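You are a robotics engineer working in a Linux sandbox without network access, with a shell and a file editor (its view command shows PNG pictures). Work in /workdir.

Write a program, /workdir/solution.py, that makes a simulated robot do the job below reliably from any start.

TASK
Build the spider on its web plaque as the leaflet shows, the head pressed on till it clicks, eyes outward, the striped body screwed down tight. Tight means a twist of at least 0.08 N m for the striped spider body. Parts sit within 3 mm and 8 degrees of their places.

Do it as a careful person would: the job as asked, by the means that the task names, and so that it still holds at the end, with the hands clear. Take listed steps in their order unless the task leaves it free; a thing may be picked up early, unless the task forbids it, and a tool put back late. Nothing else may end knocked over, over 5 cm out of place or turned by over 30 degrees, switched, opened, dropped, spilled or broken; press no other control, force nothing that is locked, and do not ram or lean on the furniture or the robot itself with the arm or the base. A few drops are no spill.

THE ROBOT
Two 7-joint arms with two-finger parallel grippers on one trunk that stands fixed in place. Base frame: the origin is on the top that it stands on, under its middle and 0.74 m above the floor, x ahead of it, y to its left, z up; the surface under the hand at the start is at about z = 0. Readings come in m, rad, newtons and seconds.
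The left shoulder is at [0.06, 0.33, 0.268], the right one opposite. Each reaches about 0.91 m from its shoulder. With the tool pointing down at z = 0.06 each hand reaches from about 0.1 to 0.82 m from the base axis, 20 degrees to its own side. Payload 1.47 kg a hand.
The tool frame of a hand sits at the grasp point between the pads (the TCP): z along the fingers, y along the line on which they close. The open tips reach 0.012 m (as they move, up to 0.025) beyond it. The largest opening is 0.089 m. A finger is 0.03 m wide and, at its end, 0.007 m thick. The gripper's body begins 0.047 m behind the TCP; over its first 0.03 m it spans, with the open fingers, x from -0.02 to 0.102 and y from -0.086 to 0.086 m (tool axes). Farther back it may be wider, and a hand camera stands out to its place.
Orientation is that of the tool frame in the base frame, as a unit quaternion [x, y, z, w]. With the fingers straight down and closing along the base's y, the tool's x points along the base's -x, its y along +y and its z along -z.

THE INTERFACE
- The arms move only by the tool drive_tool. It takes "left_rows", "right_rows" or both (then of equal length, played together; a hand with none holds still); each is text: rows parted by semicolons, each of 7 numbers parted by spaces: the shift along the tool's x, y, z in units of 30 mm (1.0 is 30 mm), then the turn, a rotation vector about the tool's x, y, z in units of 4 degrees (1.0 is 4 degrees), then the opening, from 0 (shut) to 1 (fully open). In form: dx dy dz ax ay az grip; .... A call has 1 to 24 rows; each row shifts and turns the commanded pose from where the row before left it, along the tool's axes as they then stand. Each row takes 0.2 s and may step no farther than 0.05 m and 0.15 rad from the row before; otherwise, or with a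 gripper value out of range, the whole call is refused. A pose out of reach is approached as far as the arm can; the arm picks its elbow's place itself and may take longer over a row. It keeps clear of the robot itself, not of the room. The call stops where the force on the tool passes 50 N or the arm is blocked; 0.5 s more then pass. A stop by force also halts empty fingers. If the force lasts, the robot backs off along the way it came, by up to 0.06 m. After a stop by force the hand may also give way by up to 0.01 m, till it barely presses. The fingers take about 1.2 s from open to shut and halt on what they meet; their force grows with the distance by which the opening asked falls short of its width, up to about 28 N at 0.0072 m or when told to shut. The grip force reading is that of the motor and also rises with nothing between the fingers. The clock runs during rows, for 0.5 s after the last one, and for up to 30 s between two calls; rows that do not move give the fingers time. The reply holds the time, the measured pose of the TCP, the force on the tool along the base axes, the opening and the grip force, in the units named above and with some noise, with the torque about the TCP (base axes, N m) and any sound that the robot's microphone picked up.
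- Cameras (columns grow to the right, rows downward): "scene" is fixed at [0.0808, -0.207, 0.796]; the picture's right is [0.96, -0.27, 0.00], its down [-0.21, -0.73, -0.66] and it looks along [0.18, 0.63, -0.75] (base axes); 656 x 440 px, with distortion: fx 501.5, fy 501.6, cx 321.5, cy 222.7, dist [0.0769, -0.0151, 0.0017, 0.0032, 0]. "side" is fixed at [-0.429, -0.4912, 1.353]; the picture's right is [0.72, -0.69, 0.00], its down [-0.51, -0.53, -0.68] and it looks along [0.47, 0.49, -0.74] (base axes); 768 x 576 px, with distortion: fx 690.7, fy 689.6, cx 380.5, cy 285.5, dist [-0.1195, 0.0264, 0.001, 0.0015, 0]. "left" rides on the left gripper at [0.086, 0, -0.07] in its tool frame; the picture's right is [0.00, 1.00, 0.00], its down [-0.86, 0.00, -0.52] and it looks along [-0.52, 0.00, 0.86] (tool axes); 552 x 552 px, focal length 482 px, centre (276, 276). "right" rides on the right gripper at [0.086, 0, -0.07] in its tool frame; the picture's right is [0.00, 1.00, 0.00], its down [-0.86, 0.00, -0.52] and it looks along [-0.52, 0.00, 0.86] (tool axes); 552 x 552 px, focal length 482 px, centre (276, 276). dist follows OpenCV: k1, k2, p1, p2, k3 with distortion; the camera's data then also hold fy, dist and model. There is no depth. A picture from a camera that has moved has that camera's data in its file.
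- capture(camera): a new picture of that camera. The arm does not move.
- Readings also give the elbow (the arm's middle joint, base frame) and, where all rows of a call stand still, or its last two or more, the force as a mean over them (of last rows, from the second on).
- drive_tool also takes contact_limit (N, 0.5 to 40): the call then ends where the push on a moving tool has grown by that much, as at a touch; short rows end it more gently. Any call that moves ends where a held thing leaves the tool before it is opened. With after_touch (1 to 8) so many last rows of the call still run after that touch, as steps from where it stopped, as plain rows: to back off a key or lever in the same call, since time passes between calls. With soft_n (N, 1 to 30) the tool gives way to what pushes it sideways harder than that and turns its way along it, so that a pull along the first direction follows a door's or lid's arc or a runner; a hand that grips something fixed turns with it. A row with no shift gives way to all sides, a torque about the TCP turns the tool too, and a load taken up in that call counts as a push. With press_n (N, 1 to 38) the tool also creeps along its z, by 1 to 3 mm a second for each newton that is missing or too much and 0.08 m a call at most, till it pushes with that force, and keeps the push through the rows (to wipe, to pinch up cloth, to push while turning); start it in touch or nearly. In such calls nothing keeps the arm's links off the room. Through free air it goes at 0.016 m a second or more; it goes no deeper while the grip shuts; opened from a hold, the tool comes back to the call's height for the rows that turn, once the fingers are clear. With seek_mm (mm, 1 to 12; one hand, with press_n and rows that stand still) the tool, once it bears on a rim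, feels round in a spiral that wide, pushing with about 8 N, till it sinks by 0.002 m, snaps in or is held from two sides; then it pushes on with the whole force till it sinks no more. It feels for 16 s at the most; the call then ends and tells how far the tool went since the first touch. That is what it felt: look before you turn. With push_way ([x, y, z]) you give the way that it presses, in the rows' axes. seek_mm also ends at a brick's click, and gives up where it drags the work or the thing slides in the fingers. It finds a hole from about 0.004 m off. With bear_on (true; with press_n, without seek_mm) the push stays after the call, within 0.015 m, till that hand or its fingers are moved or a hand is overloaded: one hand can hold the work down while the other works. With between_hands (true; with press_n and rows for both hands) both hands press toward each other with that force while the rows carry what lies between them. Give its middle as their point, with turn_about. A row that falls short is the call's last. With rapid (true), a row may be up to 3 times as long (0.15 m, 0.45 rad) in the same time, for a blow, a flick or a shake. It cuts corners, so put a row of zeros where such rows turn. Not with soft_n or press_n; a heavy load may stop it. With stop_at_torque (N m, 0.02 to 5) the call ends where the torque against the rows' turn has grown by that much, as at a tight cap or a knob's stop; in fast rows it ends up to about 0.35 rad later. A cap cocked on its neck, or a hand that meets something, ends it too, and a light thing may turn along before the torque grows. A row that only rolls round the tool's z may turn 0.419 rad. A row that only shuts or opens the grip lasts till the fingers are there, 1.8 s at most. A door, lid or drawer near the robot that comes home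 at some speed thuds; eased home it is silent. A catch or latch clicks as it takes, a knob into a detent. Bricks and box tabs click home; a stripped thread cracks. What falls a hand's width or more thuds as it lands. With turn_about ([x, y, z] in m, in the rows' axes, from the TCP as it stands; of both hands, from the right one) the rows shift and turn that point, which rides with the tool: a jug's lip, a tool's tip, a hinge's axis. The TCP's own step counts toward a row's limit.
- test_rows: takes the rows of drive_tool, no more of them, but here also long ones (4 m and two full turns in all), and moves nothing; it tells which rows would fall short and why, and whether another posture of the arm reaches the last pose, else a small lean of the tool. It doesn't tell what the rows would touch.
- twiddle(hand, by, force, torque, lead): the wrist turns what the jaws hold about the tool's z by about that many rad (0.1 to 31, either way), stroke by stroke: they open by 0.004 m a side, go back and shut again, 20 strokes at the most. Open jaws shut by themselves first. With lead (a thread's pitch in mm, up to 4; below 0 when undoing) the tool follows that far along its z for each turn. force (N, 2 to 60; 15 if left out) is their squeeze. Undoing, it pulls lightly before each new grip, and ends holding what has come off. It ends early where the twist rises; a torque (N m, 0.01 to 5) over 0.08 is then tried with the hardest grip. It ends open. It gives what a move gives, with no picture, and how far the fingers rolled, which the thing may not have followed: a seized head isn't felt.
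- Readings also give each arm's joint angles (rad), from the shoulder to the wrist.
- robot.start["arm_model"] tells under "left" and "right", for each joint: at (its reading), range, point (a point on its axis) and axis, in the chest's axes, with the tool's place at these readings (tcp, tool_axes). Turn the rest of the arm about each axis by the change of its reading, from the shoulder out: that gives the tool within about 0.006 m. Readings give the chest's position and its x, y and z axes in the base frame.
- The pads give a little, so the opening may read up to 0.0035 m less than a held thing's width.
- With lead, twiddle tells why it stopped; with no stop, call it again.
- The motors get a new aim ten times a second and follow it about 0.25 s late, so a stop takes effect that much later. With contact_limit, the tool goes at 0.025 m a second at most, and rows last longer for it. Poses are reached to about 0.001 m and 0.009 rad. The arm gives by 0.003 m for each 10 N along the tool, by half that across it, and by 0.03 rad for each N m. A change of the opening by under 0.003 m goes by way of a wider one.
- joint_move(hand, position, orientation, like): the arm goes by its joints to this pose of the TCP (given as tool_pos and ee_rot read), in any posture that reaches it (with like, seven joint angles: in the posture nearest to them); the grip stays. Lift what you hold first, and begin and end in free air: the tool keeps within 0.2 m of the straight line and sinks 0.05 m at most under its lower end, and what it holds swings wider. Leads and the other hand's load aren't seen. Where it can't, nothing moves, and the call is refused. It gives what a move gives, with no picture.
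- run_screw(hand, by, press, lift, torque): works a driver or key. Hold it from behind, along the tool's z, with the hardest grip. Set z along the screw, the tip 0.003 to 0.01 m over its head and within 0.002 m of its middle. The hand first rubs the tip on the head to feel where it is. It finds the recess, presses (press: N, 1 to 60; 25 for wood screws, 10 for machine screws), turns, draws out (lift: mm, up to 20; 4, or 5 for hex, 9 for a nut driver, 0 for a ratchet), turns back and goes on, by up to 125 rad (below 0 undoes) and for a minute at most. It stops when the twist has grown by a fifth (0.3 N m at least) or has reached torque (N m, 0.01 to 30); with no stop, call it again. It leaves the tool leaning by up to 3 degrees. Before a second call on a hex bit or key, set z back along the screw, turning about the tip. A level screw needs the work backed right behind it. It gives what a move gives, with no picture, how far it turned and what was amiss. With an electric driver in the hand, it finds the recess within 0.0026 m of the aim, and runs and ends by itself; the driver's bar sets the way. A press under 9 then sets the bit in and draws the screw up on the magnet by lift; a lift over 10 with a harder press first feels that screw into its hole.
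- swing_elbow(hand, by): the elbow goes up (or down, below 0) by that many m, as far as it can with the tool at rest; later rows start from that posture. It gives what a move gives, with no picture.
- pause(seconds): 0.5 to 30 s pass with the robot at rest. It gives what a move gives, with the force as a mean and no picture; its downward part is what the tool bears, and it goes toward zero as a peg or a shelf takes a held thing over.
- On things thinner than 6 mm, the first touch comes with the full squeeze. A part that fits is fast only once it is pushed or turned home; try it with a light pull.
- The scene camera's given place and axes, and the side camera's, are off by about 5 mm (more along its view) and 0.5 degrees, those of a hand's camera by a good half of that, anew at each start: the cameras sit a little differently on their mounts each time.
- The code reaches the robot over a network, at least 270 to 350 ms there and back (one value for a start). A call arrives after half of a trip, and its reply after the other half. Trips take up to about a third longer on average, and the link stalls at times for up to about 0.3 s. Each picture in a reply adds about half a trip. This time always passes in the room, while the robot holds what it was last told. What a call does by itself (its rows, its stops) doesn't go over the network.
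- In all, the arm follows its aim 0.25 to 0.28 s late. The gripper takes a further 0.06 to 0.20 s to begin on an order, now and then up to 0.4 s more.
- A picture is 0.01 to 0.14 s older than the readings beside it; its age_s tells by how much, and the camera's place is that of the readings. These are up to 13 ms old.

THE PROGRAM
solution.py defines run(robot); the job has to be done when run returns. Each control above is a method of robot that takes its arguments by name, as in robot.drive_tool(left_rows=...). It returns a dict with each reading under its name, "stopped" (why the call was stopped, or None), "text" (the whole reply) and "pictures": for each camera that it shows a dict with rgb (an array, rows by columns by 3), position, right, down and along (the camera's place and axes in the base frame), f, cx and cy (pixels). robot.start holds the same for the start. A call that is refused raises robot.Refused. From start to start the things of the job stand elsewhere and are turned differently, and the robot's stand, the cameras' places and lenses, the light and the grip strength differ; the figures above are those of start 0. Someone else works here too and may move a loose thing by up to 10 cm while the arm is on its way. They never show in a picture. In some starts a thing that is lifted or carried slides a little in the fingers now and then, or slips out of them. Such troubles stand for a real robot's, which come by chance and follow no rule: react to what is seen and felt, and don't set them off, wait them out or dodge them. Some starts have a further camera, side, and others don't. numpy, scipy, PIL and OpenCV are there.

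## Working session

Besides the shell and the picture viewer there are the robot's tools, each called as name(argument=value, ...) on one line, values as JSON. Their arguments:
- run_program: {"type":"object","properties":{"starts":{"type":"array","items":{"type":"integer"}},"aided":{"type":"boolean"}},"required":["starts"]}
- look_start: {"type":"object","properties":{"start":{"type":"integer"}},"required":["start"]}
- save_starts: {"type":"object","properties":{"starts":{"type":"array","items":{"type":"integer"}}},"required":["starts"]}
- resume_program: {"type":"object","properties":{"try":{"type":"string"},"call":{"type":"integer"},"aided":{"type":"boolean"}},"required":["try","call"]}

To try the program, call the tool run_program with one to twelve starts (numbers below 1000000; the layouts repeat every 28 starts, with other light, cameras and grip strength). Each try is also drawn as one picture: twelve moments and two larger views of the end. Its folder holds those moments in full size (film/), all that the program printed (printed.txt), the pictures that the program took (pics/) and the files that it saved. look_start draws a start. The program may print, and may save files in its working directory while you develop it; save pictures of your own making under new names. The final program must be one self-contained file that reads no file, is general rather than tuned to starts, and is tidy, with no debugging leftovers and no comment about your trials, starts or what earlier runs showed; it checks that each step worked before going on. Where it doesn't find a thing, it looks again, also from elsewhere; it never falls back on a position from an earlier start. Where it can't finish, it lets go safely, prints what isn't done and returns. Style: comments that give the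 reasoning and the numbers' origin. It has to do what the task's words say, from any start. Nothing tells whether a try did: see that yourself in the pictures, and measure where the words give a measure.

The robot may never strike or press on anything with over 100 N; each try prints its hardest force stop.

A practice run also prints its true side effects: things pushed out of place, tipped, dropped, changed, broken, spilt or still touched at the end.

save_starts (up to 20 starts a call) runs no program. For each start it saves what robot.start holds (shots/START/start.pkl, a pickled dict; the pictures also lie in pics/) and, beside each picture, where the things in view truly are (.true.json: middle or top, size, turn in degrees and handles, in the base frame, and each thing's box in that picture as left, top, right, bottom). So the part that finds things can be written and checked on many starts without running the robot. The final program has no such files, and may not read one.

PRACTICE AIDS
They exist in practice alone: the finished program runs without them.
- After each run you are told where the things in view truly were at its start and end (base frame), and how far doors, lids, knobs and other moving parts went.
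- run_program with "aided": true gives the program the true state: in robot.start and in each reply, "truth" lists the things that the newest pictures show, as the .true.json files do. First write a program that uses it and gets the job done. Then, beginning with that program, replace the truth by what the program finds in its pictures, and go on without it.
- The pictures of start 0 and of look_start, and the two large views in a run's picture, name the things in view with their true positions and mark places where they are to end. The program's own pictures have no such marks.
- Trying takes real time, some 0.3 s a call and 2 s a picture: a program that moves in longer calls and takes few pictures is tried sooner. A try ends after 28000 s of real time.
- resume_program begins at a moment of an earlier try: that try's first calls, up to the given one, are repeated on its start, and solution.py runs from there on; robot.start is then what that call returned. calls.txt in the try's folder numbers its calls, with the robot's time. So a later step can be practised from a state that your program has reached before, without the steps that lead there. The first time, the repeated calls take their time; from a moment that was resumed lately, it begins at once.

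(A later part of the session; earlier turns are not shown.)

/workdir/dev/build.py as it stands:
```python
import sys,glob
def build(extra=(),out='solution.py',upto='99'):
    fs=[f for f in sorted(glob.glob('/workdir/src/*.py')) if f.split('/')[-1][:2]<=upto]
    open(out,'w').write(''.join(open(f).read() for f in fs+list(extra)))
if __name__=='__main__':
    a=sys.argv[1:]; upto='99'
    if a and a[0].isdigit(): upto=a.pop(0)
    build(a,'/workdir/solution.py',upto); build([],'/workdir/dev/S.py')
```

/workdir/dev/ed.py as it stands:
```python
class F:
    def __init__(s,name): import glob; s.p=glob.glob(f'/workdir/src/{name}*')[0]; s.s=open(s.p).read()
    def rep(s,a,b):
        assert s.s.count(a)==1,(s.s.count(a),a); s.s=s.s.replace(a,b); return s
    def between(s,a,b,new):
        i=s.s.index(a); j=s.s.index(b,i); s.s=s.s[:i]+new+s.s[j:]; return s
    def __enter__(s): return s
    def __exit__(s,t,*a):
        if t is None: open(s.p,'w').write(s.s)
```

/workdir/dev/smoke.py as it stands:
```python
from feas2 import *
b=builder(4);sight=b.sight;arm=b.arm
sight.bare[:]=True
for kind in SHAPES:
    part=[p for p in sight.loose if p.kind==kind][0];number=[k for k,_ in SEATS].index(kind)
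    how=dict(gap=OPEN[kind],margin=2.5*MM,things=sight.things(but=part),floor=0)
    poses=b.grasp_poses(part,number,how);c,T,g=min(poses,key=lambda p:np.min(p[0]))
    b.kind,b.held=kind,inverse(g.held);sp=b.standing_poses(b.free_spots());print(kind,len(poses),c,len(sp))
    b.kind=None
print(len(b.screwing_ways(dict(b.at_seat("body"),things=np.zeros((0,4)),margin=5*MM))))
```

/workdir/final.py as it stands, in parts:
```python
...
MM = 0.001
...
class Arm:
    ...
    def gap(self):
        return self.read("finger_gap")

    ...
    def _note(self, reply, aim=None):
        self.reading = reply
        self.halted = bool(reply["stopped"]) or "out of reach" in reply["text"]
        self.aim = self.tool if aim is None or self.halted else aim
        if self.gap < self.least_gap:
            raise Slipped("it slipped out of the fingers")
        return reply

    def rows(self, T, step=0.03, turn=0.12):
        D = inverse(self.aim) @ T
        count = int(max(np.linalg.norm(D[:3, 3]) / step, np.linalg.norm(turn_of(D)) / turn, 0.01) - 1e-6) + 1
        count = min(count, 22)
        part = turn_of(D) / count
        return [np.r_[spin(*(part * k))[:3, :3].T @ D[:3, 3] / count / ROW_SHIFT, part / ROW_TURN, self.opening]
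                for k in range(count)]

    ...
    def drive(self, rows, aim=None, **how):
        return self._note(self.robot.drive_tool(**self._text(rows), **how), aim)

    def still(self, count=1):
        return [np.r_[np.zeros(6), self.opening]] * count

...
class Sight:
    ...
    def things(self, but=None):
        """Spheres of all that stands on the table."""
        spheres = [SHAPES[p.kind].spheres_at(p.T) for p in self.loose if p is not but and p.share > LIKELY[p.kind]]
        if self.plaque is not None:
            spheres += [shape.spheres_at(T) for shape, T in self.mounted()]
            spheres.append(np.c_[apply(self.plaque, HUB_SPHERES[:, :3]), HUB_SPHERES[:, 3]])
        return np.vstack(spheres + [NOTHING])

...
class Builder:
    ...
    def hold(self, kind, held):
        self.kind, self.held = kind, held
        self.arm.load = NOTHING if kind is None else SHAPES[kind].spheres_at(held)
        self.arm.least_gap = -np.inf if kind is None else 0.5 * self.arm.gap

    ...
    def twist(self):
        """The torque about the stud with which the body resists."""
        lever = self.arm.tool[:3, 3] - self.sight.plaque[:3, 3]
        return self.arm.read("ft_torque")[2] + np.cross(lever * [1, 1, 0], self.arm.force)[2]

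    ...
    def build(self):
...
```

run_program(starts=[200,201,202,204,205,206,207,208,210,211,212,213])

```text
start 200: the program ran to its end; ended at 760 s after 318 calls; force stops 0; side effects: none; picture: runs/036_start200/film.png
truly, at the start (base frame, m): web plaque middle [0.332, 0.215, 0.02], turned -91.0 degrees; long spider leg middle [0.184, 0.367, 0.021], turned -94.0 degrees; long spider leg middle [0.148, 0.205, 0.021], turned 146.0 degrees; long spider leg middle [0.462, 0.432, 0.021], turned 31.0 degrees; long spider leg middle [0.288, 0.419, 0.023], turned 159.0 degrees; short spider leg middle [0.184, -0.006, 0.021], turned -73.0 degrees; short spider leg middle [0.421, -0.053, 0.019], turned 105.0 degrees; short spider leg middle [0.163, 0.129, 0.019], turned -102.0 degrees; short spider leg middle [0.475, 0.223, 0.019], turned 0.0 degrees; spider head middle [0.272, 0.487, 0.014], turned 151.0 degrees; striped spider body middle [0.461, 0.023, 0.021], turned 166.0 degrees; long leg holder middle [0.307, 0.378, 0.007], turned 90.0 degrees; spider leaflet middle [0.62, 0.292, 0.133], turned -88.0 degrees; flat skeleton foot middle [0.41, -0.17, 0.006], turned -93.0 degrees; short leg holder middle [0.259, -0.001, 0.007], turned -92.0 degrees; shin bone middle [0.33, -0.17, 0.006], turned -76.0 degrees
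truly, at the end (base frame, m): web plaque middle [0.334, 0.216, 0.02], turned -91.0 degrees; long spider leg middle [0.38, 0.242, 0.029], turned 30.0 degrees; long spider leg middle [0.379, 0.189, 0.029], turned -31.0 degrees; long spider leg middle [0.296, 0.252, 0.029], turned 137.0 degrees; long spider leg middle [0.294, 0.182, 0.029], turned -139.0 degrees; short spider leg middle [0.354, 0.259, 0.027], turned 65.0 degrees; short spider leg middle [0.325, 0.262, 0.027], turned 101.0 degrees; short spider leg middle [0.324, 0.171, 0.027], turned -103.0 degrees; short spider leg middle [0.353, 0.173, 0.027], turned -67.0 degrees; spider head middle [0.286, 0.217, 0.022], turned -91.0 degrees; striped spider body middle [0.334, 0.216, 0.051], turned -105.0 degrees; long leg holder middle [0.307, 0.378, 0.007], turned 90.0 degrees; spider leaflet middle [0.62, 0.292, 0.133], turned -88.0 degrees; short leg holder middle [0.259, -0.001, 0.007], turned -92.0 degrees; coffin plaque middle [0.34, -0.36, 0.01], turned -90.0 degrees; flat skeleton hand middle [0.33, -0.225, 0.006], turned -96.0 degrees
The spider is built.  Its body bore a twist of 0.41 N m.

start 201: the program ran to its end; ended at 784 s after 329 calls; force stops 0; side effects: none; picture: runs/036_start201/film.png
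truly, at the start (base frame, m): web plaque middle [0.213, 0.188, 0.02], turned 3.0 degrees; long spider leg middle [0.275, 0.329, 0.023], turned -122.0 degrees; long spider leg middle [0.346, 0.469, 0.021], turned -173.0 degrees; long spider leg middle [0.173, 0.469, 0.021], turned 132.0 degrees; long spider leg middle [0.469, 0.403, 0.021], turned -23.0 degrees; short spider leg middle [0.271, -0.11, 0.019], turned 92.0 degrees; short spider leg middle [0.391, -0.092, 0.019], turned -52.0 degrees; short spider leg middle [0.19, -0.022, 0.019], turned 174.0 degrees; short spider leg middle [0.386, 0.152, 0.019], turned 10.0 degrees; spider head middle [0.363, 0.231, 0.014], turned -168.0 degrees; striped spider body middle [0.408, -0.001, 0.021], turned -9.0 degrees; long leg holder middle [0.221, 0.363, 0.007], turned 95.0 degrees; short leg holder middle [0.29, 0.036, 0.007], turned -90.0 degrees; spider leaflet middle [0.625, 0.251, 0.133], turned -90.0 degrees; flat skeleton foot middle [0.41, -0.17, 0.006], turned -93.0 degrees; shin bone middle [0.33, -0.17, 0.006], turned -76.0 degrees
truly, at the end (base frame, m): web plaque middle [0.214, 0.185, 0.02], turned 4.0 degrees; long spider leg middle [0.252, 0.148, 0.029], turned -44.0 degrees; long spider leg middle [0.185, 0.229, 0.029], turned 124.0 degrees; long spider leg middle [0.181, 0.143, 0.029], turned -129.0 degrees; long spider leg middle [0.238, 0.232, 0.029], turned 63.0 degrees; short spider leg middle [0.17, 0.173, 0.027], turned -165.0 degrees; short spider leg middle [0.171, 0.201, 0.027], turned 161.0 degrees; short spider leg middle [0.26, 0.178, 0.027], turned -8.0 degrees; short spider leg middle [0.256, 0.207, 0.027], turned 28.0 degrees; spider head middle [0.217, 0.137, 0.022], turned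 3.0 degrees; striped spider body middle [0.214, 0.185, 0.051], turned 54.0 degrees; long leg holder middle [0.221, 0.363, 0.007], turned 95.0 degrees; short leg holder middle [0.29, 0.036, 0.007], turned -90.0 degrees; coffin plaque middle [0.34, -0.36, 0.01], turned -90.0 degrees; flat skeleton hand middle [0.33, -0.225, 0.006], turned -96.0 degrees; thigh bone middle [0.245, -0.225, 0.006], turned -103.0 degrees
Trying again, as it cannot be brought to its place when held so.
Trying again, as there is no room to turn the hand.
The spider is built.  Its body bore a twist of 0.39 N m.

start 202: the program ran to its end; ended at 651 s after 281 calls; force stops 0; side effects: none; picture: runs/036_start202/film.png
truly, at the start (base frame, m): web plaque middle [0.34, 0.279, 0.02], turned -2.0 degrees; long spider leg middle [0.154, 0.394, 0.021], turned -143.0 degrees; long spider leg middle [0.116, 0.065, 0.021], turned -122.0 degrees; long spider leg middle [0.443, 0.46, 0.021], turned -121.0 degrees; long spider leg middle [0.359, 0.154, 0.021], turned 171.0 degrees; short spider leg middle [0.478, 0.161, 0.019], turned -111.0 degrees; short spider leg middle [0.429, 0.066, 0.019], turned 83.0 degrees; short spider leg middle [0.145, 0.233, 0.019], turned 88.0 degrees; short spider leg middle [0.198, 0.214, 0.019], turned 69.0 degrees; spider head middle [0.372, 0.517, 0.014], turned -160.0 degrees; striped spider body middle [0.523, 0.046, 0.021], turned -44.0 degrees; flat skeleton foot middle [0.41, -0.12, 0.006], turned -93.0 degrees; long leg holder middle [0.29, 0.434, 0.007], turned 90.0 degrees; shin bone middle [0.33, -0.12, 0.006], turned -76.0 degrees; short leg holder middle [0.29, 0.086, 0.007], turned -90.0 degrees; upper arm bone middle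 [0.41, -0.175, 0.006], turned -97.0 degrees
truly, at the end (base frame, m): web plaque middle [0.343, 0.277, 0.02], turned -3.0 degrees; long spider leg middle [0.307, 0.239, 0.029], turned -133.0 degrees; long spider leg middle [0.32, 0.323, 0.029], turned 118.0 degrees; long spider leg middle [0.372, 0.321, 0.029], turned 57.0 degrees; long spider leg middle [0.377, 0.236, 0.029], turned -50.0 degrees; short spider leg middle [0.387, 0.293, 0.027], turned 21.0 degrees; short spider leg middle [0.298, 0.269, 0.027], turned -171.0 degrees; short spider leg middle [0.302, 0.297, 0.027], turned 153.0 degrees; short spider leg middle [0.388, 0.265, 0.027], turned -15.0 degrees; spider head middle [0.341, 0.229, 0.022], turned -3.0 degrees; striped spider body middle [0.343, 0.277, 0.051], turned 133.0 degrees; long leg holder middle [0.29, 0.434, 0.007], turned 90.0 degrees; short leg holder middle [0.29, 0.086, 0.007], turned -90.0 degrees; spider leaflet middle [0.61, 0.338, 0.133], turned -88.0 degrees; coffin plaque middle [0.34, -0.31, 0.01], turned -90.0 degrees; flat skeleton hand middle [0.33, -0.175, 0.006], turned -96.0 degrees
The spider is built.  Its body bore a twist of 0.22 N m.

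start 204: the program ran to its end; ended at 659 s after 282 calls; force stops 0; side effects: none; picture: runs/036_start204/film.png
truly, at the start (base frame, m): web plaque middle [0.32, 0.502, 0.02], turned -93.0 degrees; long spider leg middle [0.163, 0.57, 0.021], turned 7.0 degrees; long spider leg middle [0.411, 0.786, 0.021], turned 170.0 degrees; long spider leg middle [0.447, 0.384, 0.021], turned -98.0 degrees; long spider leg middle [0.058, 0.631, 0.021], turned -23.0 degrees; short spider leg middle [0.145, 0.476, 0.019], turned 143.0 degrees; short spider leg middle [0.461, 0.624, 0.019], turned 145.0 degrees; short spider leg middle [0.457, 0.251, 0.019], turned 175.0 degrees; short spider leg middle [0.061, 0.507, 0.019], turned 85.0 degrees; spider head middle [0.464, 0.565, 0.014], turned -73.0 degrees; striped spider body middle [0.358, 0.198, 0.021], turned -167.0 degrees; skeleton leaflet middle [0.609, -0.11, 0.133], turned -90.0 degrees; upper arm bone middle [0.41, 0.075, 0.006], turned -97.0 degrees; flat skeleton foot middle [0.41, 0.13, 0.006], turned -93.0 degrees; flat skeleton hand middle [0.33, 0.075, 0.006], turned -96.0 degrees; coffin plaque middle [0.34, -0.06, 0.01], turned -90.0 degrees
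truly, at the end (base frame, m): web plaque middle [0.324, 0.502, 0.02], turned -94.0 degrees; long spider leg middle [0.282, 0.469, 0.029], turned -141.0 degrees; long spider leg middle [0.287, 0.54, 0.029], turned 134.0 degrees; long spider leg middle [0.369, 0.473, 0.029], turned -33.0 degrees; long spider leg middle [0.371, 0.525, 0.029], turned 26.0 degrees; short spider leg middle [0.311, 0.458, 0.027], turned -106.0 degrees; short spider leg middle [0.34, 0.459, 0.027], turned -69.0 degrees; short spider leg middle [0.317, 0.548, 0.027], turned 97.0 degrees; short spider leg middle [0.346, 0.543, 0.027], turned 62.0 degrees; spider head middle [0.276, 0.505, 0.022], turned -94.0 degrees; striped spider body middle [0.324, 0.502, 0.051], turned -80.0 degrees; short leg holder middle [0.29, 0.336, 0.007], turned -90.0 degrees; long leg holder middle [0.29, 0.684, 0.007], turned 90.0 degrees; spider leaflet middle [0.607, 0.546, 0.133], turned -89.0 degrees; shin bone middle [0.33, 0.13, 0.006], turned -76.0 degrees; flat skeleton foot middle [0.41, 0.13, 0.006], turned -93.0 degrees
The spider is built.  Its body bore a twist of 0.44 N m.

start 205: the program ran to its end; ended at 1005 s after 382 calls; force stops 0; side effects: none; picture: runs/036_start205/film.png
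truly, at the start (base frame, m): web plaque middle [0.326, 0.288, 0.02], turned -89.0 degrees; long spider leg middle [0.47, 0.5, 0.021], turned -71.0 degrees; long spider leg middle [0.317, 0.473, 0.025], turned 65.0 degrees; long spider leg middle [0.159, 0.478, 0.021], turned 156.0 degrees; long spider leg middle [0.151, 0.246, 0.021], turned 48.0 degrees; short spider leg middle [0.318, 0.13, 0.023], turned 90.0 degrees; short spider leg middle [0.156, 0.175, 0.019], turned -132.0 degrees; short spider leg middle [0.476, 0.381, 0.019], turned 73.0 degrees; short spider leg middle [0.181, 0.357, 0.019], turned 60.0 degrees; striped spider body middle [0.491, 0.028, 0.021], turned 0.0 degrees; flat skeleton foot middle [0.41, -0.07, 0.006], turned -93.0 degrees; upper arm bone middle [0.41, -0.125, 0.006], turned -97.0 degrees; shin bone middle [0.33, -0.07, 0.006], turned -76.0 degrees; long leg holder middle [0.334, 0.465, 0.007], turned 65.0 degrees; flat skeleton hand middle [0.33, -0.125, 0.006], turned -96.0 degrees; short leg holder middle [0.29, 0.136, 0.007], turned -90.0 degrees
truly, at the end (base frame, m): web plaque middle [0.33, 0.284, 0.02], turned -88.0 degrees; long spider leg middle [0.29, 0.318, 0.029], turned 140.0 degrees; long spider leg middle [0.292, 0.248, 0.029], turned -136.0 degrees; long spider leg middle [0.376, 0.312, 0.029], turned 31.0 degrees; long spider leg middle [0.378, 0.26, 0.029], turned -27.0 degrees; short spider leg middle [0.351, 0.243, 0.027], turned -64.0 degrees; short spider leg middle [0.349, 0.327, 0.027], turned 68.0 degrees; short spider leg middle [0.32, 0.329, 0.027], turned 103.0 degrees; short spider leg middle [0.322, 0.239, 0.027], turned -100.0 degrees; spider head middle [0.282, 0.283, 0.022], turned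 -89.0 degrees; striped spider body middle [0.33, 0.284, 0.051], turned 92.0 degrees; short leg holder middle [0.29, 0.136, 0.007], turned -90.0 degrees; long leg holder middle [0.334, 0.465, 0.007], turned 65.0 degrees; spider leaflet middle [0.62, 0.302, 0.133], turned -89.0 degrees; coffin plaque middle [0.34, -0.26, 0.01], turned -90.0 degrees; shin bone middle [0.33, -0.07, 0.006], turned -76.0 degrees
Trying again, as it is not where it was.
The spider is built.  Its body bore a twist of 0.37 N m.

start 206: the program ran to its end; ended at 679 s after 289 calls; force stops 0; side effects: none; picture: runs/036_start206/film.png
truly, at the start (base frame, m): web plaque middle [0.324, 0.188, 0.02], turned -90.0 degrees; long spider leg middle [0.474, 0.465, 0.021], turned -65.0 degrees; long spider leg middle [0.169, 0.347, 0.021], turned 144.0 degrees; long spider leg middle [0.252, 0.386, 0.023], turned 103.0 degrees; long spider leg middle [0.145, 0.148, 0.021], turned 47.0 degrees; short spider leg middle [0.47, 0.194, 0.019], turned 105.0 degrees; short spider leg middle [0.399, 0.067, 0.019], turned -166.0 degrees; short spider leg middle [0.136, 0.229, 0.019], turned -164.0 degrees; short spider leg middle [0.164, -0.054, 0.021], turned -90.0 degrees; spider head middle [0.478, 0.333, 0.014], turned 176.0 degrees; striped spider body middle [0.428, -0.048, 0.021], turned 92.0 degrees; spider leaflet middle [0.624, 0.225, 0.133], turned -89.0 degrees; flat skeleton foot middle [0.41, -0.17, 0.006], turned -93.0 degrees; short leg holder middle [0.216, 0.013, 0.007], turned -75.0 degrees; shin bone middle [0.33, -0.17, 0.006], turned -76.0 degrees; long leg holder middle [0.313, 0.371, 0.007], turned 101.0 degrees
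truly, at the end (base frame, m): web plaque middle [0.326, 0.187, 0.02], turned -90.0 degrees; long spider leg middle [0.372, 0.213, 0.029], turned 30.0 degrees; long spider leg middle [0.286, 0.222, 0.029], turned 139.0 degrees; long spider leg middle [0.287, 0.152, 0.029], turned -138.0 degrees; long spider leg middle [0.372, 0.16, 0.029], turned -30.0 degrees; short spider leg middle [0.316, 0.232, 0.027], turned 102.0 degrees; short spider leg middle [0.345, 0.144, 0.027], turned -66.0 degrees; short spider leg middle [0.317, 0.142, 0.027], turned -102.0 degrees; short spider leg middle [0.346, 0.229, 0.027], turned 66.0 degrees; spider head middle [0.278, 0.187, 0.022], turned -90.0 degrees; striped spider body middle [0.326, 0.187, 0.051], turned 92.0 degrees; long leg holder middle [0.313, 0.371, 0.007], turned 101.0 degrees; short leg holder middle [0.216, 0.013, 0.007], turned -75.0 degrees; spider leaflet middle [0.624, 0.225, 0.133], turned -89.0 degrees; coffin plaque middle [0.34, -0.36, 0.01], turned -90.0 degrees; flat skeleton hand middle [0.33, -0.225, 0.006], turned -96.0 degrees
The spider is built.  Its body bore a twist of 0.29 N m.

start 207: the program ran to its end; ended at 1222 s after 489 calls; force stops 0; side effects: none; picture: runs/036_start207/film.png
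truly, at the start (base frame, m): web plaque middle [0.393, 0.32, 0.02], turned -84.0 degrees; long spider leg middle [0.192, 0.561, 0.021], turned 60.0 degrees; long spider leg middle [0.413, 0.471, 0.021], turned 46.0 degrees; long spider leg middle [0.164, 0.434, 0.021], turned 87.0 degrees; long spider leg middle [0.272, 0.596, 0.021], turned 27.0 degrees; short spider leg middle [0.176, 0.34, 0.019], turned -179.0 degrees; short spider leg middle [0.213, 0.27, 0.019], turned -64.0 degrees; short spider leg middle [0.243, 0.351, 0.019], turned 161.0 degrees; short spider leg middle [0.485, 0.138, 0.019], turned 171.0 degrees; spider head middle [0.444, 0.183, 0.014], turned 90.0 degrees; striped spider body middle [0.067, 0.225, 0.021], turned -163.0 degrees; spider leaflet middle [0.615, 0.412, 0.133], turned -89.0 degrees; long leg holder middle [0.29, 0.484, 0.007], turned 90.0 degrees; flat skeleton foot middle [0.41, -0.07, 0.006], turned -93.0 degrees; shin bone middle [0.33, -0.07, 0.006], turned -76.0 degrees; short leg holder middle [0.29, 0.136, 0.007], turned -90.0 degrees
truly, at the end (base frame, m): web plaque middle [0.397, 0.321, 0.02], turned -84.0 degrees; long spider leg middle [0.44, 0.352, 0.029], turned 36.0 degrees; long spider leg middle [0.362, 0.281, 0.029], turned -131.0 degrees; long spider leg middle [0.355, 0.352, 0.029], turned 144.0 degrees; long spider leg middle [0.446, 0.3, 0.029], turned -23.0 degrees; short spider leg middle [0.412, 0.365, 0.027], turned 72.0 degrees; short spider leg middle [0.383, 0.365, 0.027], turned 108.0 degrees; short spider leg middle [0.393, 0.275, 0.027], turned -95.0 degrees; short spider leg middle [0.421, 0.281, 0.027], turned -60.0 degrees; spider head middle [0.35, 0.316, 0.022], turned -83.0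 degrees; striped spider body middle [0.397, 0.321, 0.051], turned -156.0 degrees; spider leaflet middle [0.615, 0.412, 0.133], turned -89.0 degrees; short leg holder middle [0.29, 0.136, 0.007], turned -90.0 degrees; long leg holder middle [0.29, 0.484, 0.007], turned 90.0 degrees; coffin plaque middle [0.34, -0.26, 0.01], turned -90.0 degrees; skeleton leaflet middle [0.609, -0.31, 0.133], turned -90.0 degrees
The head slipped out of the fingers; looking for it.
The long leg slipped out of the fingers; looking for it.
The spider is built.  Its body bore a twist of 0.58 N m.

start 208: the program ran to its end; ended at 758 s after 325 calls; force stops 0; side effects: none; picture: runs/036_start208/film.png
truly, at the start (base frame, m): web plaque middle [0.269, 0.368, 0.02], turned 16.0 degrees; long spider leg middle [0.103, 0.42, 0.021], turned -160.0 degrees; long spider leg middle [0.081, 0.54, 0.021], turned 123.0 degrees; long spider leg middle [0.282, 0.624, 0.023], turned 97.0 degrees; long spider leg middle [0.334, 0.544, 0.023], turned 105.0 degrees; short spider leg middle [0.358, 0.123, 0.019], turned 167.0 degrees; short spider leg middle [0.237, 0.084, 0.019], turned -118.0 degrees; short spider leg middle [0.407, 0.178, 0.019], turned -105.0 degrees; short spider leg middle [0.429, 0.452, 0.019], turned -75.0 degrees; spider head middle [0.407, 0.522, 0.014], turned 157.0 degrees; striped spider body middle [0.086, 0.227, 0.021], turned -139.0 degrees; shin bone middle [0.28, -0.02, 0.006], turned -76.0 degrees; skeleton leaflet middle [0.559, -0.26, 0.133], turned -90.0 degrees; long leg holder middle [0.258, 0.558, 0.007], turned 72.0 degrees; forearm bone middle [0.195, -0.02, 0.006], turned -77.0 degrees; coffin plaque middle [0.29, -0.21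, 0.01], turned -90.0 degrees
truly, at the end (base frame, m): web plaque middle [0.269, 0.368, 0.02], turned 16.0 degrees; long spider leg middle [0.314, 0.339, 0.029], turned -32.0 degrees; long spider leg middle [0.231, 0.405, 0.029], turned 136.0 degrees; long spider leg middle [0.246, 0.319, 0.029], turned -116.0 degrees; long spider leg middle [0.282, 0.418, 0.029], turned 76.0 degrees; short spider leg middle [0.228, 0.346, 0.027], turned -151.0 degrees; short spider leg middle [0.223, 0.374, 0.027], turned 172.0 degrees; short spider leg middle [0.315, 0.371, 0.027], turned 5.0 degrees; short spider leg middle [0.305, 0.398, 0.027], turned 40.0 degrees; spider head middle [0.282, 0.321, 0.022], turned 17.0 degrees; striped spider body middle [0.269, 0.368, 0.051], turned -63.0 degrees; long leg holder middle [0.258, 0.558, 0.007], turned 72.0 degrees; spider leaflet middle [0.564, 0.359, 0.133], turned -92.0 degrees; short leg holder middle [0.24, 0.186, 0.007], turned -90.0 degrees; coffin plaque middle [0.29, -0.21, 0.01], turned -90.0 degrees; skeleton leaflet middle [0.559, -0.26, 0.133], turned -90.0 degrees
The spider is built.  Its body bore a twist of 0.37 N m.

start 210: the program ran to its end; ended at 785 s after 337 calls; force stops 0; side effects: none; picture: runs/036_start210/film.png
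truly, at the start (base frame, m): web plaque middle [0.302, 0.222, 0.02], turned 86.0 degrees; long spider leg middle [0.421, 0.484, 0.021], turned -165.0 degrees; long spider leg middle [0.448, 0.268, 0.021], turned -60.0 degrees; long spider leg middle [0.44, 0.058, 0.021], turned -30.0 degrees; long spider leg middle [0.176, 0.475, 0.021], turned 12.0 degrees; short spider leg middle [0.132, 0.218, 0.019], turned 16.0 degrees; short spider leg middle [0.121, 0.147, 0.019], turned -108.0 degrees; short spider leg middle [0.43, 0.126, 0.019], turned -88.0 degrees; short spider leg middle [0.188, -0.066, 0.019], turned 162.0 degrees; spider head middle [0.444, 0.397, 0.014], turned -173.0 degrees; striped spider body middle [0.49, -0.05, 0.021], turned 5.0 degrees; long leg holder middle [0.29, 0.384, 0.007], turned 90.0 degrees; short leg holder middle [0.29, 0.036, 0.007], turned -90.0 degrees; flat skeleton foot middle [0.41, -0.17, 0.006], turned -93.0 degrees; spider leaflet middle [0.623, 0.258, 0.133], turned -90.0 degrees; shin bone middle [0.33, -0.17, 0.006], turned -76.0 degrees
truly, at the end (base frame, m): web plaque middle [0.305, 0.221, 0.02], turned 86.0 degrees; long spider leg middle [0.341, 0.183, 0.029], turned -46.0 degrees; long spider leg middle [0.347, 0.253, 0.029], turned 37.0 degrees; long spider leg middle [0.261, 0.251, 0.029], turned 146.0 degrees; long spider leg middle [0.258, 0.198, 0.029], turned -154.0 degrees; short spider leg middle [0.289, 0.264, 0.027], turned 110.0 degrees; short spider leg middle [0.312, 0.175, 0.027], turned -82.0 degrees; short spider leg middle [0.318, 0.265, 0.027], turned 74.0 degrees; short spider leg middle [0.283, 0.18, 0.027], turned -118.0 degrees; spider head middle [0.353, 0.217, 0.022], turned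 86.0 degrees; striped spider body middle [0.305, 0.221, 0.051], turned 91.0 degrees; short leg holder middle [0.29, 0.036, 0.007], turned -90.0 degrees; long leg holder middle [0.29, 0.384, 0.007], turned 90.0 degrees; spider leaflet middle [0.623, 0.258, 0.133], turned -90.0 degrees; coffin plaque middle [0.34, -0.36, 0.01], turned -90.0 degrees; flat skeleton hand middle [0.33, -0.225, 0.006], turned -96.0 degrees
Trying again, as it cannot be brought to its place when held so.
The spider is built.  Its body bore a twist of 0.29 N m.

start 211: the program ran to its end; ended at 822 s after 350 calls; force stops 0; side effects: none; picture: runs/036_start211/film.png
truly, at the start (base frame, m): web plaque middle [0.274, 0.263, 0.02], turned -94.0 degrees; long spider leg middle [0.08, 0.157, 0.021], turned -159.0 degrees; long spider leg middle [0.33, 0.491, 0.023], turned 98.0 degrees; long spider leg middle [0.07, 0.418, 0.021], turned -18.0 degrees; long spider leg middle [0.422, 0.492, 0.021], turned 88.0 degrees; short spider leg middle [0.247, -0.012, 0.019], turned 12.0 degrees; short spider leg middle [0.496, 0.037, 0.019], turned -26.0 degrees; short spider leg middle [0.331, -0.032, 0.019], turned -127.0 degrees; short spider leg middle [0.076, 0.221, 0.019], turned -38.0 degrees; spider head middle [0.414, 0.308, 0.014], turned -26.0 degrees; striped spider body middle [0.401, 0.111, 0.021], turned -131.0 degrees; spider leaflet middle [0.565, 0.319, 0.133], turned -91.0 degrees; long leg holder middle [0.255, 0.486, 0.007], turned 88.0 degrees; short leg holder middle [0.24, 0.086, 0.007], turned -90.0 degrees; flat skeleton foot middle [0.36, -0.12, 0.006], turned -93.0 degrees; shin bone middle [0.28, -0.12, 0.006], turned -76.0 degrees
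truly, at the end (base frame, m): web plaque middle [0.277, 0.262, 0.02], turned -94.0 degrees; long spider leg middle [0.321, 0.232, 0.029], turned -34.0 degrees; long spider leg middle [0.235, 0.228, 0.029], turned -140.0 degrees; long spider leg middle [0.325, 0.285, 0.029], turned 26.0 degrees; long spider leg middle [0.241, 0.301, 0.029], turned 131.0 degrees; short spider leg middle [0.293, 0.218, 0.027], turned -70.0 degrees; short spider leg middle [0.299, 0.302, 0.027], turned 61.0 degrees; short spider leg middle [0.271, 0.307, 0.027], turned 98.0 degrees; short spider leg middle [0.264, 0.216, 0.027], turned -106.0 degrees; spider head middle [0.229, 0.265, 0.022], turned -94.0 degrees; striped spider body middle [0.277, 0.262, 0.051], turned -106.0 degrees; long leg holder middle [0.255, 0.486, 0.007], turned 88.0 degrees; short leg holder middle [0.24, 0.086, 0.007], turned -90.0 degrees; spider leaflet middle [0.565, 0.319, 0.133], turned -91.0 degrees; coffin plaque middle [0.29, -0.31, 0.01], turned -90.0 degrees; skeleton leaflet middle [0.559, -0.36, 0.133], turned -90.0 degrees
The spider is built.  Its body bore a twist of 0.25 N m.

start 212: the program ran to its end; ended at 794 s after 322 calls; force stops 0; side effects: none; picture: runs/036_start212/film.png
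truly, at the start (base frame, m): web plaque middle [0.342, 0.225, 0.02], turned -90.0 degrees; long spider leg middle [0.47, 0.158, 0.021], turned 72.0 degrees; long spider leg middle [0.16, 0.465, 0.021], turned 1.0 degrees; long spider leg middle [0.403, 0.429, 0.021], turned -151.0 degrees; long spider leg middle [0.175, 0.387, 0.023], turned -115.0 degrees; short spider leg middle [0.283, 0.026, 0.021], turned -112.0 degrees; short spider leg middle [0.124, 0.156, 0.019], turned -66.0 degrees; short spider leg middle [0.178, 0.148, 0.019], turned 63.0 degrees; short spider leg middle [0.365, -0.104, 0.019], turned -71.0 degrees; spider head middle [0.385, 0.067, 0.014], turned 156.0 degrees; striped spider body middle [0.461, 0.067, 0.021], turned 90.0 degrees; spider leaflet middle [0.617, 0.226, 0.133], turned -90.0 degrees; short leg holder middle [0.264, 0.006, 0.007], turned -108.0 degrees; flat skeleton foot middle [0.41, -0.17, 0.006], turned -93.0 degrees; shin bone middle [0.33, -0.17, 0.006], turned -76.0 degrees; long leg holder middle [0.243, 0.381, 0.007], turned 86.0 degrees
truly, at the end (base frame, m): web plaque middle [0.345, 0.229, 0.02], turned -91.0 degrees; long spider leg middle [0.391, 0.201, 0.029], turned -31.0 degrees; long spider leg middle [0.392, 0.255, 0.029], turned 29.0 degrees; long spider leg middle [0.305, 0.194, 0.029], turned -139.0 degrees; long spider leg middle [0.307, 0.265, 0.029], turned 137.0 degrees; short spider leg middle [0.364, 0.186, 0.027], turned -67.0 degrees; short spider leg middle [0.337, 0.274, 0.027], turned 101.0 degrees; short spider leg middle [0.335, 0.184, 0.027], turned -103.0 degrees; short spider leg middle [0.365, 0.271, 0.027], turned 65.0 degrees; spider head middle [0.297, 0.229, 0.022],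 turned -91.0 degrees; striped spider body middle [0.345, 0.229, 0.051], turned 180.0 degrees; long leg holder middle [0.243, 0.381, 0.007], turned 86.0 degrees; spider leaflet middle [0.617, 0.226, 0.133], turned -90.0 degrees; short leg holder middle [0.264, 0.005, 0.007], turned -108.0 degrees; coffin plaque middle [0.34, -0.36, 0.01], turned -90.0 degrees; flat skeleton hand middle [0.33, -0.225, 0.006], turned -96.0 degrees
The head slipped out of the fingers; looking for it.
The spider is built.  Its body bore a twist of 0.32 N m.

start 213: the program ran to its end; ended at 719 s after 297 calls; force stops 0; side effects: none; picture: runs/036_start213/film.png
truly, at the start (base frame, m): web plaque middle [0.227, 0.502, 0.02], turned -90.0 degrees; long spider leg middle [0.374, 0.519, 0.021], turned 62.0 degrees; long spider leg middle [0.374, 0.755, 0.021], turned 27.0 degrees; long spider leg middle [0.208, 0.757, 0.023], turned 94.0 degrees; long spider leg middle [0.091, 0.555, 0.021], turned -96.0 degrees; short spider leg middle [0.326, 0.355, 0.019], turned -151.0 degrees; short spider leg middle [0.032, 0.518, 0.019], turned 162.0 degrees; short spider leg middle [0.036, 0.625, 0.019], turned 133.0 degrees; short spider leg middle [0.322, 0.192, 0.019], turned -148.0 degrees; spider head middle [0.374, 0.686, 0.014], turned 109.0 degrees; striped spider body middle [0.364, 0.439, 0.021], turned 91.0 degrees; upper arm bone middle [0.31, 0.075, 0.006], turned -97.0 degrees; skeleton leaflet middle [0.509, -0.11, 0.133], turned -90.0 degrees; flat skeleton foot middle [0.31, 0.13, 0.006], turned -93.0 degrees; long leg holder middle [0.175, 0.729, 0.007], turned 84.0 degrees; flat skeleton hand middle [0.23, 0.075, 0.006], turned -96.0 degrees
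truly, at the end (base frame, m): web plaque middle [0.231, 0.507, 0.02], turned -90.0 degrees; long spider leg middle [0.191, 0.472, 0.029], turned -139.0 degrees; long spider leg middle [0.277, 0.533, 0.029], turned 29.0 degrees; long spider leg middle [0.192, 0.543, 0.029], turned 137.0 degrees; long spider leg middle [0.277, 0.48, 0.029], turned -31.0 degrees; short spider leg middle [0.25, 0.464, 0.027], turned -66.0 degrees; short spider leg middle [0.22, 0.462, 0.027], turned -103.0 degrees; short spider leg middle [0.222, 0.552, 0.027], turned 102.0 degrees; short spider leg middle [0.25, 0.549, 0.027], turned 66.0 degrees; spider head middle [0.183, 0.507, 0.022], turned -91.0 degrees; striped spider body middle [0.231, 0.507, 0.051], turned 90.0 degrees; short leg holder middle [0.19, 0.336, 0.007], turned -90.0 degrees; spider leaflet middle [0.518, 0.538, 0.133], turned -90.0 degrees; long leg holder middle [0.175, 0.729, 0.007], turned 84.0 degrees; skeleton leaflet middle [0.509, -0.11, 0.133], turned -90.0 degrees; shin bone middle [0.23, 0.13, 0.006], turned -76.0 degrees
The spider is built.  Its body bore a twist of 0.49 N m.
```

```bash
cd /workdir; for r in runs/036_*; do echo "== $r" $(grep -E "SETBACK|SLIPPED|refused|no route|other posture|straightened|pressed home|locate False" $r/log.txt | sed 's/  */ /g; s/\[.*//' | cut -c1-60 | tr '\n' ';'); echo "     " $(grep -h " tighten " $r/log.txt | awk '{printf "%.2f ", $3}'); done; grep -B12 -A8 "no room to turn" runs/036_start201/log.txt | cut -c1-220
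```

```text
== runs/036_start200 1399 pressed home 3 ;
      0.13 0.16 0.13 0.17 0.13 0.10 0.22 0.43 0.41
== runs/036_start201 837 SETBACK it cannot be brought to its place when held so; 1383 SETBACK there is no room to turn the hand;
      0.15 0.15 0.14 0.14 0.15 0.15 0.11 0.15 0.13 0.53 0.39
== runs/036_start202
      0.26 0.22
== runs/036_start204
      0.12 0.15 0.10 0.12 0.14 0.13 0.11 0.52 0.44
== runs/036_start205 776 SETBACK it is not where it was; 1387 refused ; 1393 other posture ;
      0.19 0.12 0.13 0.16 0.11 0.14 0.16 0.37 0.37
== runs/036_start206
      0.14 0.11 0.13 0.13 0.15 0.18 0.15 0.13 0.29 0.30
== runs/036_start207 269 SLIPPED head ; 1502 SLIPPED long ;
      0.07 0.13 0.10 0.16 0.67 0.58
== runs/036_start208 1102 other posture ; 1103 refused ;
      0.15 0.15 0.15 0.13 0.12 0.11 0.13 0.13 0.45 0.37
== runs/036_start210 451 SETBACK it cannot be brought to its place when held so;
      0.04 0.14 0.15 0.15 0.13 0.13 0.13 0.16 0.08 0.32 0.28
== runs/036_start211 294 refused ; 309 other posture ; 315 refused ; 973 no route ; 982 no route ; 1000 no route ; 1013 no route ;
      0.08 0.11 0.13 0.06 0.15 0.13 0.14 0.13 0.10 0.25 0.26
== runs/036_start212 200 SLIPPED head ;
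      0.09 0.15 0.12 0.12 0.14 0.14 0.16 0.38 0.32
== runs/036_start213
      0.13 0.12 0.15 0.10 0.12 0.13 0.15 0.17 0.62 0.49
 1213 [101] track [ 0.1  0.1  0.1 -0.  -0.   0. ] 0.939
 1215 lined up body [ -3.   -0.4 -12.    0.   -0.2  -0. ]
 1221 lowered 4.18 [-1.   0.9  3.5]
 1225 pushed 4.18 [-1.3  2.8  7.3] False
 1247 [102] track [ 0.4 -0.5 -0.   0.1  0.1  0.3] 0.957
 1257 [103] track [-0.1 -0.1  0.2 -0.  -0.1 -0. ] 0.92
 1283 stroke 4.2 0.0 0.01 [-1.2  0.9 11.7] [0.215 0.186 0.068] [-0.407 -0.106  1.084  2.63  -2.962 -0.572 -1.23 ]
 1298 [104] track [ 0.8  0.1 -0.4  0.  -0.  -0.3] 0.897
 1327 stroke 4.2 0.0 0.008 [-1.3 -2.3  4.9] [0.215 0.186 0.067] [-0.412 -0.103  1.082  2.63  -2.958 -0.571 -1.239]
 1341 [105] track [ 0.2  0.2  0.2 -0.   0.   0. ] 0.908
 1369 stroke 4.2 0.0 0.019 [-0.8 -2.9 10.1] [0.215 0.185 0.068] [-0.367 -0.11   1.047  2.632 -2.958 -0.569 -1.23 ]
 1377 [106] track [-0.2 -0.2  0.1  0.  -0.   0. ] 0.925
 1383 SETBACK there is no room to turn the hand
 1393 [107] track [ 0.3  0.1 -0.4 -0.   0.1 -0. ] 0.973
 1404 [108] track [-0.2  0.1  0.5 -0.  -0.   0. ] 0.912
 1432 stroke 4.2 0.0 -0.009 [-1.9  2.6  8.6] [0.215 0.186 0.069] [-0.393 -0.11   1.073  2.63  -2.964 -0.572 -1.37 ]
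 1446 [109] track [ 0.1  0.2 -0.   0.  -0.   0. ] 0.908
 1462   reply 752.3 stopped in row 20 (left hand): the torque grew by the amount asked; the commanded pose is now the measured one stopped in row 20 (left hand): the torque grew by the amount asked; the commanded pose is
 1466 tighten 0.148 [0.07, 0.06, 0.15] [-4.   1.2 13.5] 0.126 0.069
 1469 tighten 0.149 [0.04, 0.03, 0.15] [-3.1  1.3 12.9] 0.115 0.069
 1472 tighten 0.139 [0.07, 0.05, 0.14] [-3.6  2.5 15.9] 0.108 0.069
```

```bash
cd /workdir/dev && python3 - <<'E'
from ed import F
with F('00') as f:
    f.rep('''"""Build the toy spider on its web plaque.

''', '''"""Build the toy spider on its web plaque: the head, the short legs, the long legs, and last the body.

The left arm does the work, guided by its own camera, which is first calibrated against the web.  The parts are found
by fitting their known shapes to the pictures.  Each is measured again in the fingers, pushed into its place and
checked there.  The body is then turned stroke by stroke till the wrist's sensor reads the twist.  A part that slips
is looked for, and one that cannot reach its place as it is held is stood on a free spot; either is then taken anew.

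''')
with F('20') as f:
    f.rep("FULL_GAP = 0.089\n", "# The largest opening, and the units of drive_tool's rows.\nFULL_GAP = 0.089\n")
    f.rep("""    def rows(self, T, step=0.03, turn=0.12):
""", """    def rows(self, T, step=0.03, turn=0.12):
        \"\"\"Rows that lead straight from the commanded pose to T, within the 24 rows and 0.15 rad a row allowed.\"\"\"
""")
    f.rep("""    def _note(self, reply, aim=None):
""", """    def _note(self, reply, aim=None):
        \"\"\"Take in a reply.  Fingers that have shut further than the load is wide have lost it.\"\"\"
""")
    f.rep("""        cost = np.linalg.norm((q - self.q) * [1, 1, .7""", """        # The outer joints move less of the arm, so their travel counts for less.
        cost = np.linalg.norm((q - self.q) * [1, 1, .7""")
with F('70') as f:
    f.rep("""        things = sight.things(but=part)
        for opening""", """        things = sight.things(but=part)
        # First with room to spare; then with ever less, for a part that stands close by something.
        for opening""")
    f.rep("""        if not -3.5 * MM < arm.gap - grasp.width""", """        # The pads give by up to 3.5 mm, and a part that is held askew is wider.
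        if not -3.5 * MM < arm.gap - grasp.width""")
    f.rep("""        cramped = np.maximum.reduce(""", """        # Near the column, the mast, the wall or a leaflet, and far out, the hand can only come from a few sides.
        cramped = np.maximum.reduce(""")
    f.rep("""        for distance in (0.42, 0.3, 0.24, None):
            tried = []
""", """        for distance in (0.42, 0.3, 0.24, None):      # while there is none, the table is searched from ever nearer
            tried = []
""")
    f.rep("""def over(T):
""", """# The ways in and out: for a pose at which the hand works, the one from which it comes and any to which it leaves.

def over(T):
""")
    f.rep("""        arm.drive(arm.still(3), press_n=4, seek_mm=3, **down)
""", """        arm.drive(arm.still(3), press_n=4, seek_mm=3, **down)      # it bears on the rim: feel for the hole
""")
    f.rep("""    def hold(self, kind, held):
""", """    def hold(self, kind, held):
        \"\"\"Note what is in the hand.  It counts as lost once the fingers have shut to half their present gap.\"\"\"
""")
    f.rep("""    def build(self):
""", """    def build(self):
        \"\"\"Step after step; after a setback, the next step goes by how things stand then.\"\"\"
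""")
E
cd /workdir && python3 dev/build.py && python3 dev/smoke.py | tail -1 && python3 dev/final.py /workdir/solution.py && grep -n -i -E "log\b|pickle|open\(|truth|trial|debug|todo|earlier|start [0-9]|layout" solution.py | grep -v "np.log" ; sed -n '/^class Builder/,/def grasp_poses/p' solution.py | head -40; tail -75 solution.py
```

```text
3
undefined: set()
2348 lines
class Builder:
    """The left arm builds the spider; the kit lies before it, mostly out of the right arm's reach."""

    def __init__(self, robot):
        self.room = Room()
        self.arm, self.idle = Arm(robot, "left", self.room), Arm(robot, "right", self.room)
        self.arm.other, self.idle.other = self.idle, self.arm
        self.sight = Sight(robot, self.arm, self.room)
        self.kind, self.held = None, None         # what is in the hand, and its pose in the tool frame
        self.refusals = 0                         # how often it would not go into its place when held as it is
        self.detours = 0                          # how often the present part has been put down and taken anew
        self.lost = None                          # where a part was when it went missing
        self.turned = 0.0                         # how far the body has been turned
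        self.tight = 0.0                          # the twist that the body has been felt to bear
        self.surveyed = self.clicked = self.legs_checked = False

    # Holding

    def hold(self, kind, held):
        """Note what is in the hand.  It counts as lost once the fingers have shut to half their present gap."""
        self.kind, self.held = kind, held
        self.arm.load = NOTHING if kind is None else SHAPES[kind].spheres_at(held)
        self.arm.least_gap = -np.inf if kind is None else 0.5 * self.arm.gap

    def let_go(self, gap):
        self.hold(None, None)
        self.arm.grip(gap)

    def measure_hold(self, view):
        """See how the part sits in the fingers: it may have turned as they shut, or slid since."""
        T, share = fit_held(self.kind, view, self.held)
        if share < 0.3:
            self.refusals += 1
            raise Setback("it does not sit in the fingers as it should")
        self.hold(self.kind, inverse(view.tool) @ T)

    def rise(self):
        """Up from among the things on the table, or back along the fingers if there is no room above."""
        arm = self.arm
        spheres = np.vstack([hand_spheres(arm.gap), arm.load])

    # The order of things

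    def step(self):
        """Do what comes next.  True once the job is done."""
        sight = self.sight
        number = next((i for i in range(len(SEATS)) if i not in sight.seated), None)
        if not self.surveyed:
            self.idle.go([(0, shift(0.3, SHOULDER["right"][1], 0.36) @ DOWN)])      # aside, before its own shoulder
            self.arm.grip(OPEN["short"])
            sight.survey()
            self.surveyed = True
        elif self.lost is not None:
            near, self.lost = self.lost, None
            self.arm.grip(OPEN["short"])
            sight.search(near, 0.3, radius=0.35)
        elif self.tight:
            self.finish()
            return True
        elif number is None:
            self.screw()
        elif self.kind is None:
            if number == BODY and not self.legs_checked:      # the body will cover their hips
                self.check(sight.locate_plaque(), list(sight.seated))
                self.legs_checked = len(sight.seated) == BODY
            else:
                self.fetch(self.choose(SEATS[number][0]), number)
        elif self.refusals < 2 and self.kind == SEATS[number][0]:
            self.put_on(number)
        else:
            self.set_down()
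        return False

    def build(self):
        """Step after step; after a setback, the next step goes by how things stand then."""
        for _ in range(MAX_STEPS):
            try:
                self.rise()
                if self.step():
                    return
            except Slipped:
                print(f"The {NAMES[self.kind]} slipped out of the fingers; looking for it.")
                self.lost = self.arm.tool[:3, 3]
                self.sight.tumbled.add(self.kind)
                self.hold(None, None)
            except (Setback, self.arm.robot.Refused) as why:
                print(f"Trying again, as {why}.")
        raise Trouble("too much went wrong")

    def withdraw(self):
        """Put down whatever is in the hand, and take the hand clear."""
        arm = self.arm
        if self.kind is not None:
            with suppress(Setback, arm.robot.Refused):
                self.rise()
                self.set_down()
        holding = self.kind is not None and arm.gap >= arm.least_gap
        self.hold(None, None)
        if holding:                       # no free spot is within reach, so it is lowered where it is
            arm.move(shift(z=-arm.tool[2, 3]) @ arm.tool, step=5 * MM, contact_limit=2)
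        if arm.opening == 0:
            arm.grip(arm.gap + 0.012)
        self.rise()


def run(robot):
    builder = Builder(robot)
    try:
        builder.build()
        print(f"The spider is built.  Its body bore a twist of {builder.tight:.2f} N m.")
    except Exception as why:              # whatever the cause, the hand has to let go safely
        missing = [NAMES[kind] for i, (kind, _) in enumerate(SEATS) if i not in builder.sight.seated]
        print(f"Not done: {why}.  Not in place: {', '.join(missing) or 'nothing'}.",
              "The body is tight." if builder.tight else "The body is not screwed tight.")
    builder.withdraw()
```

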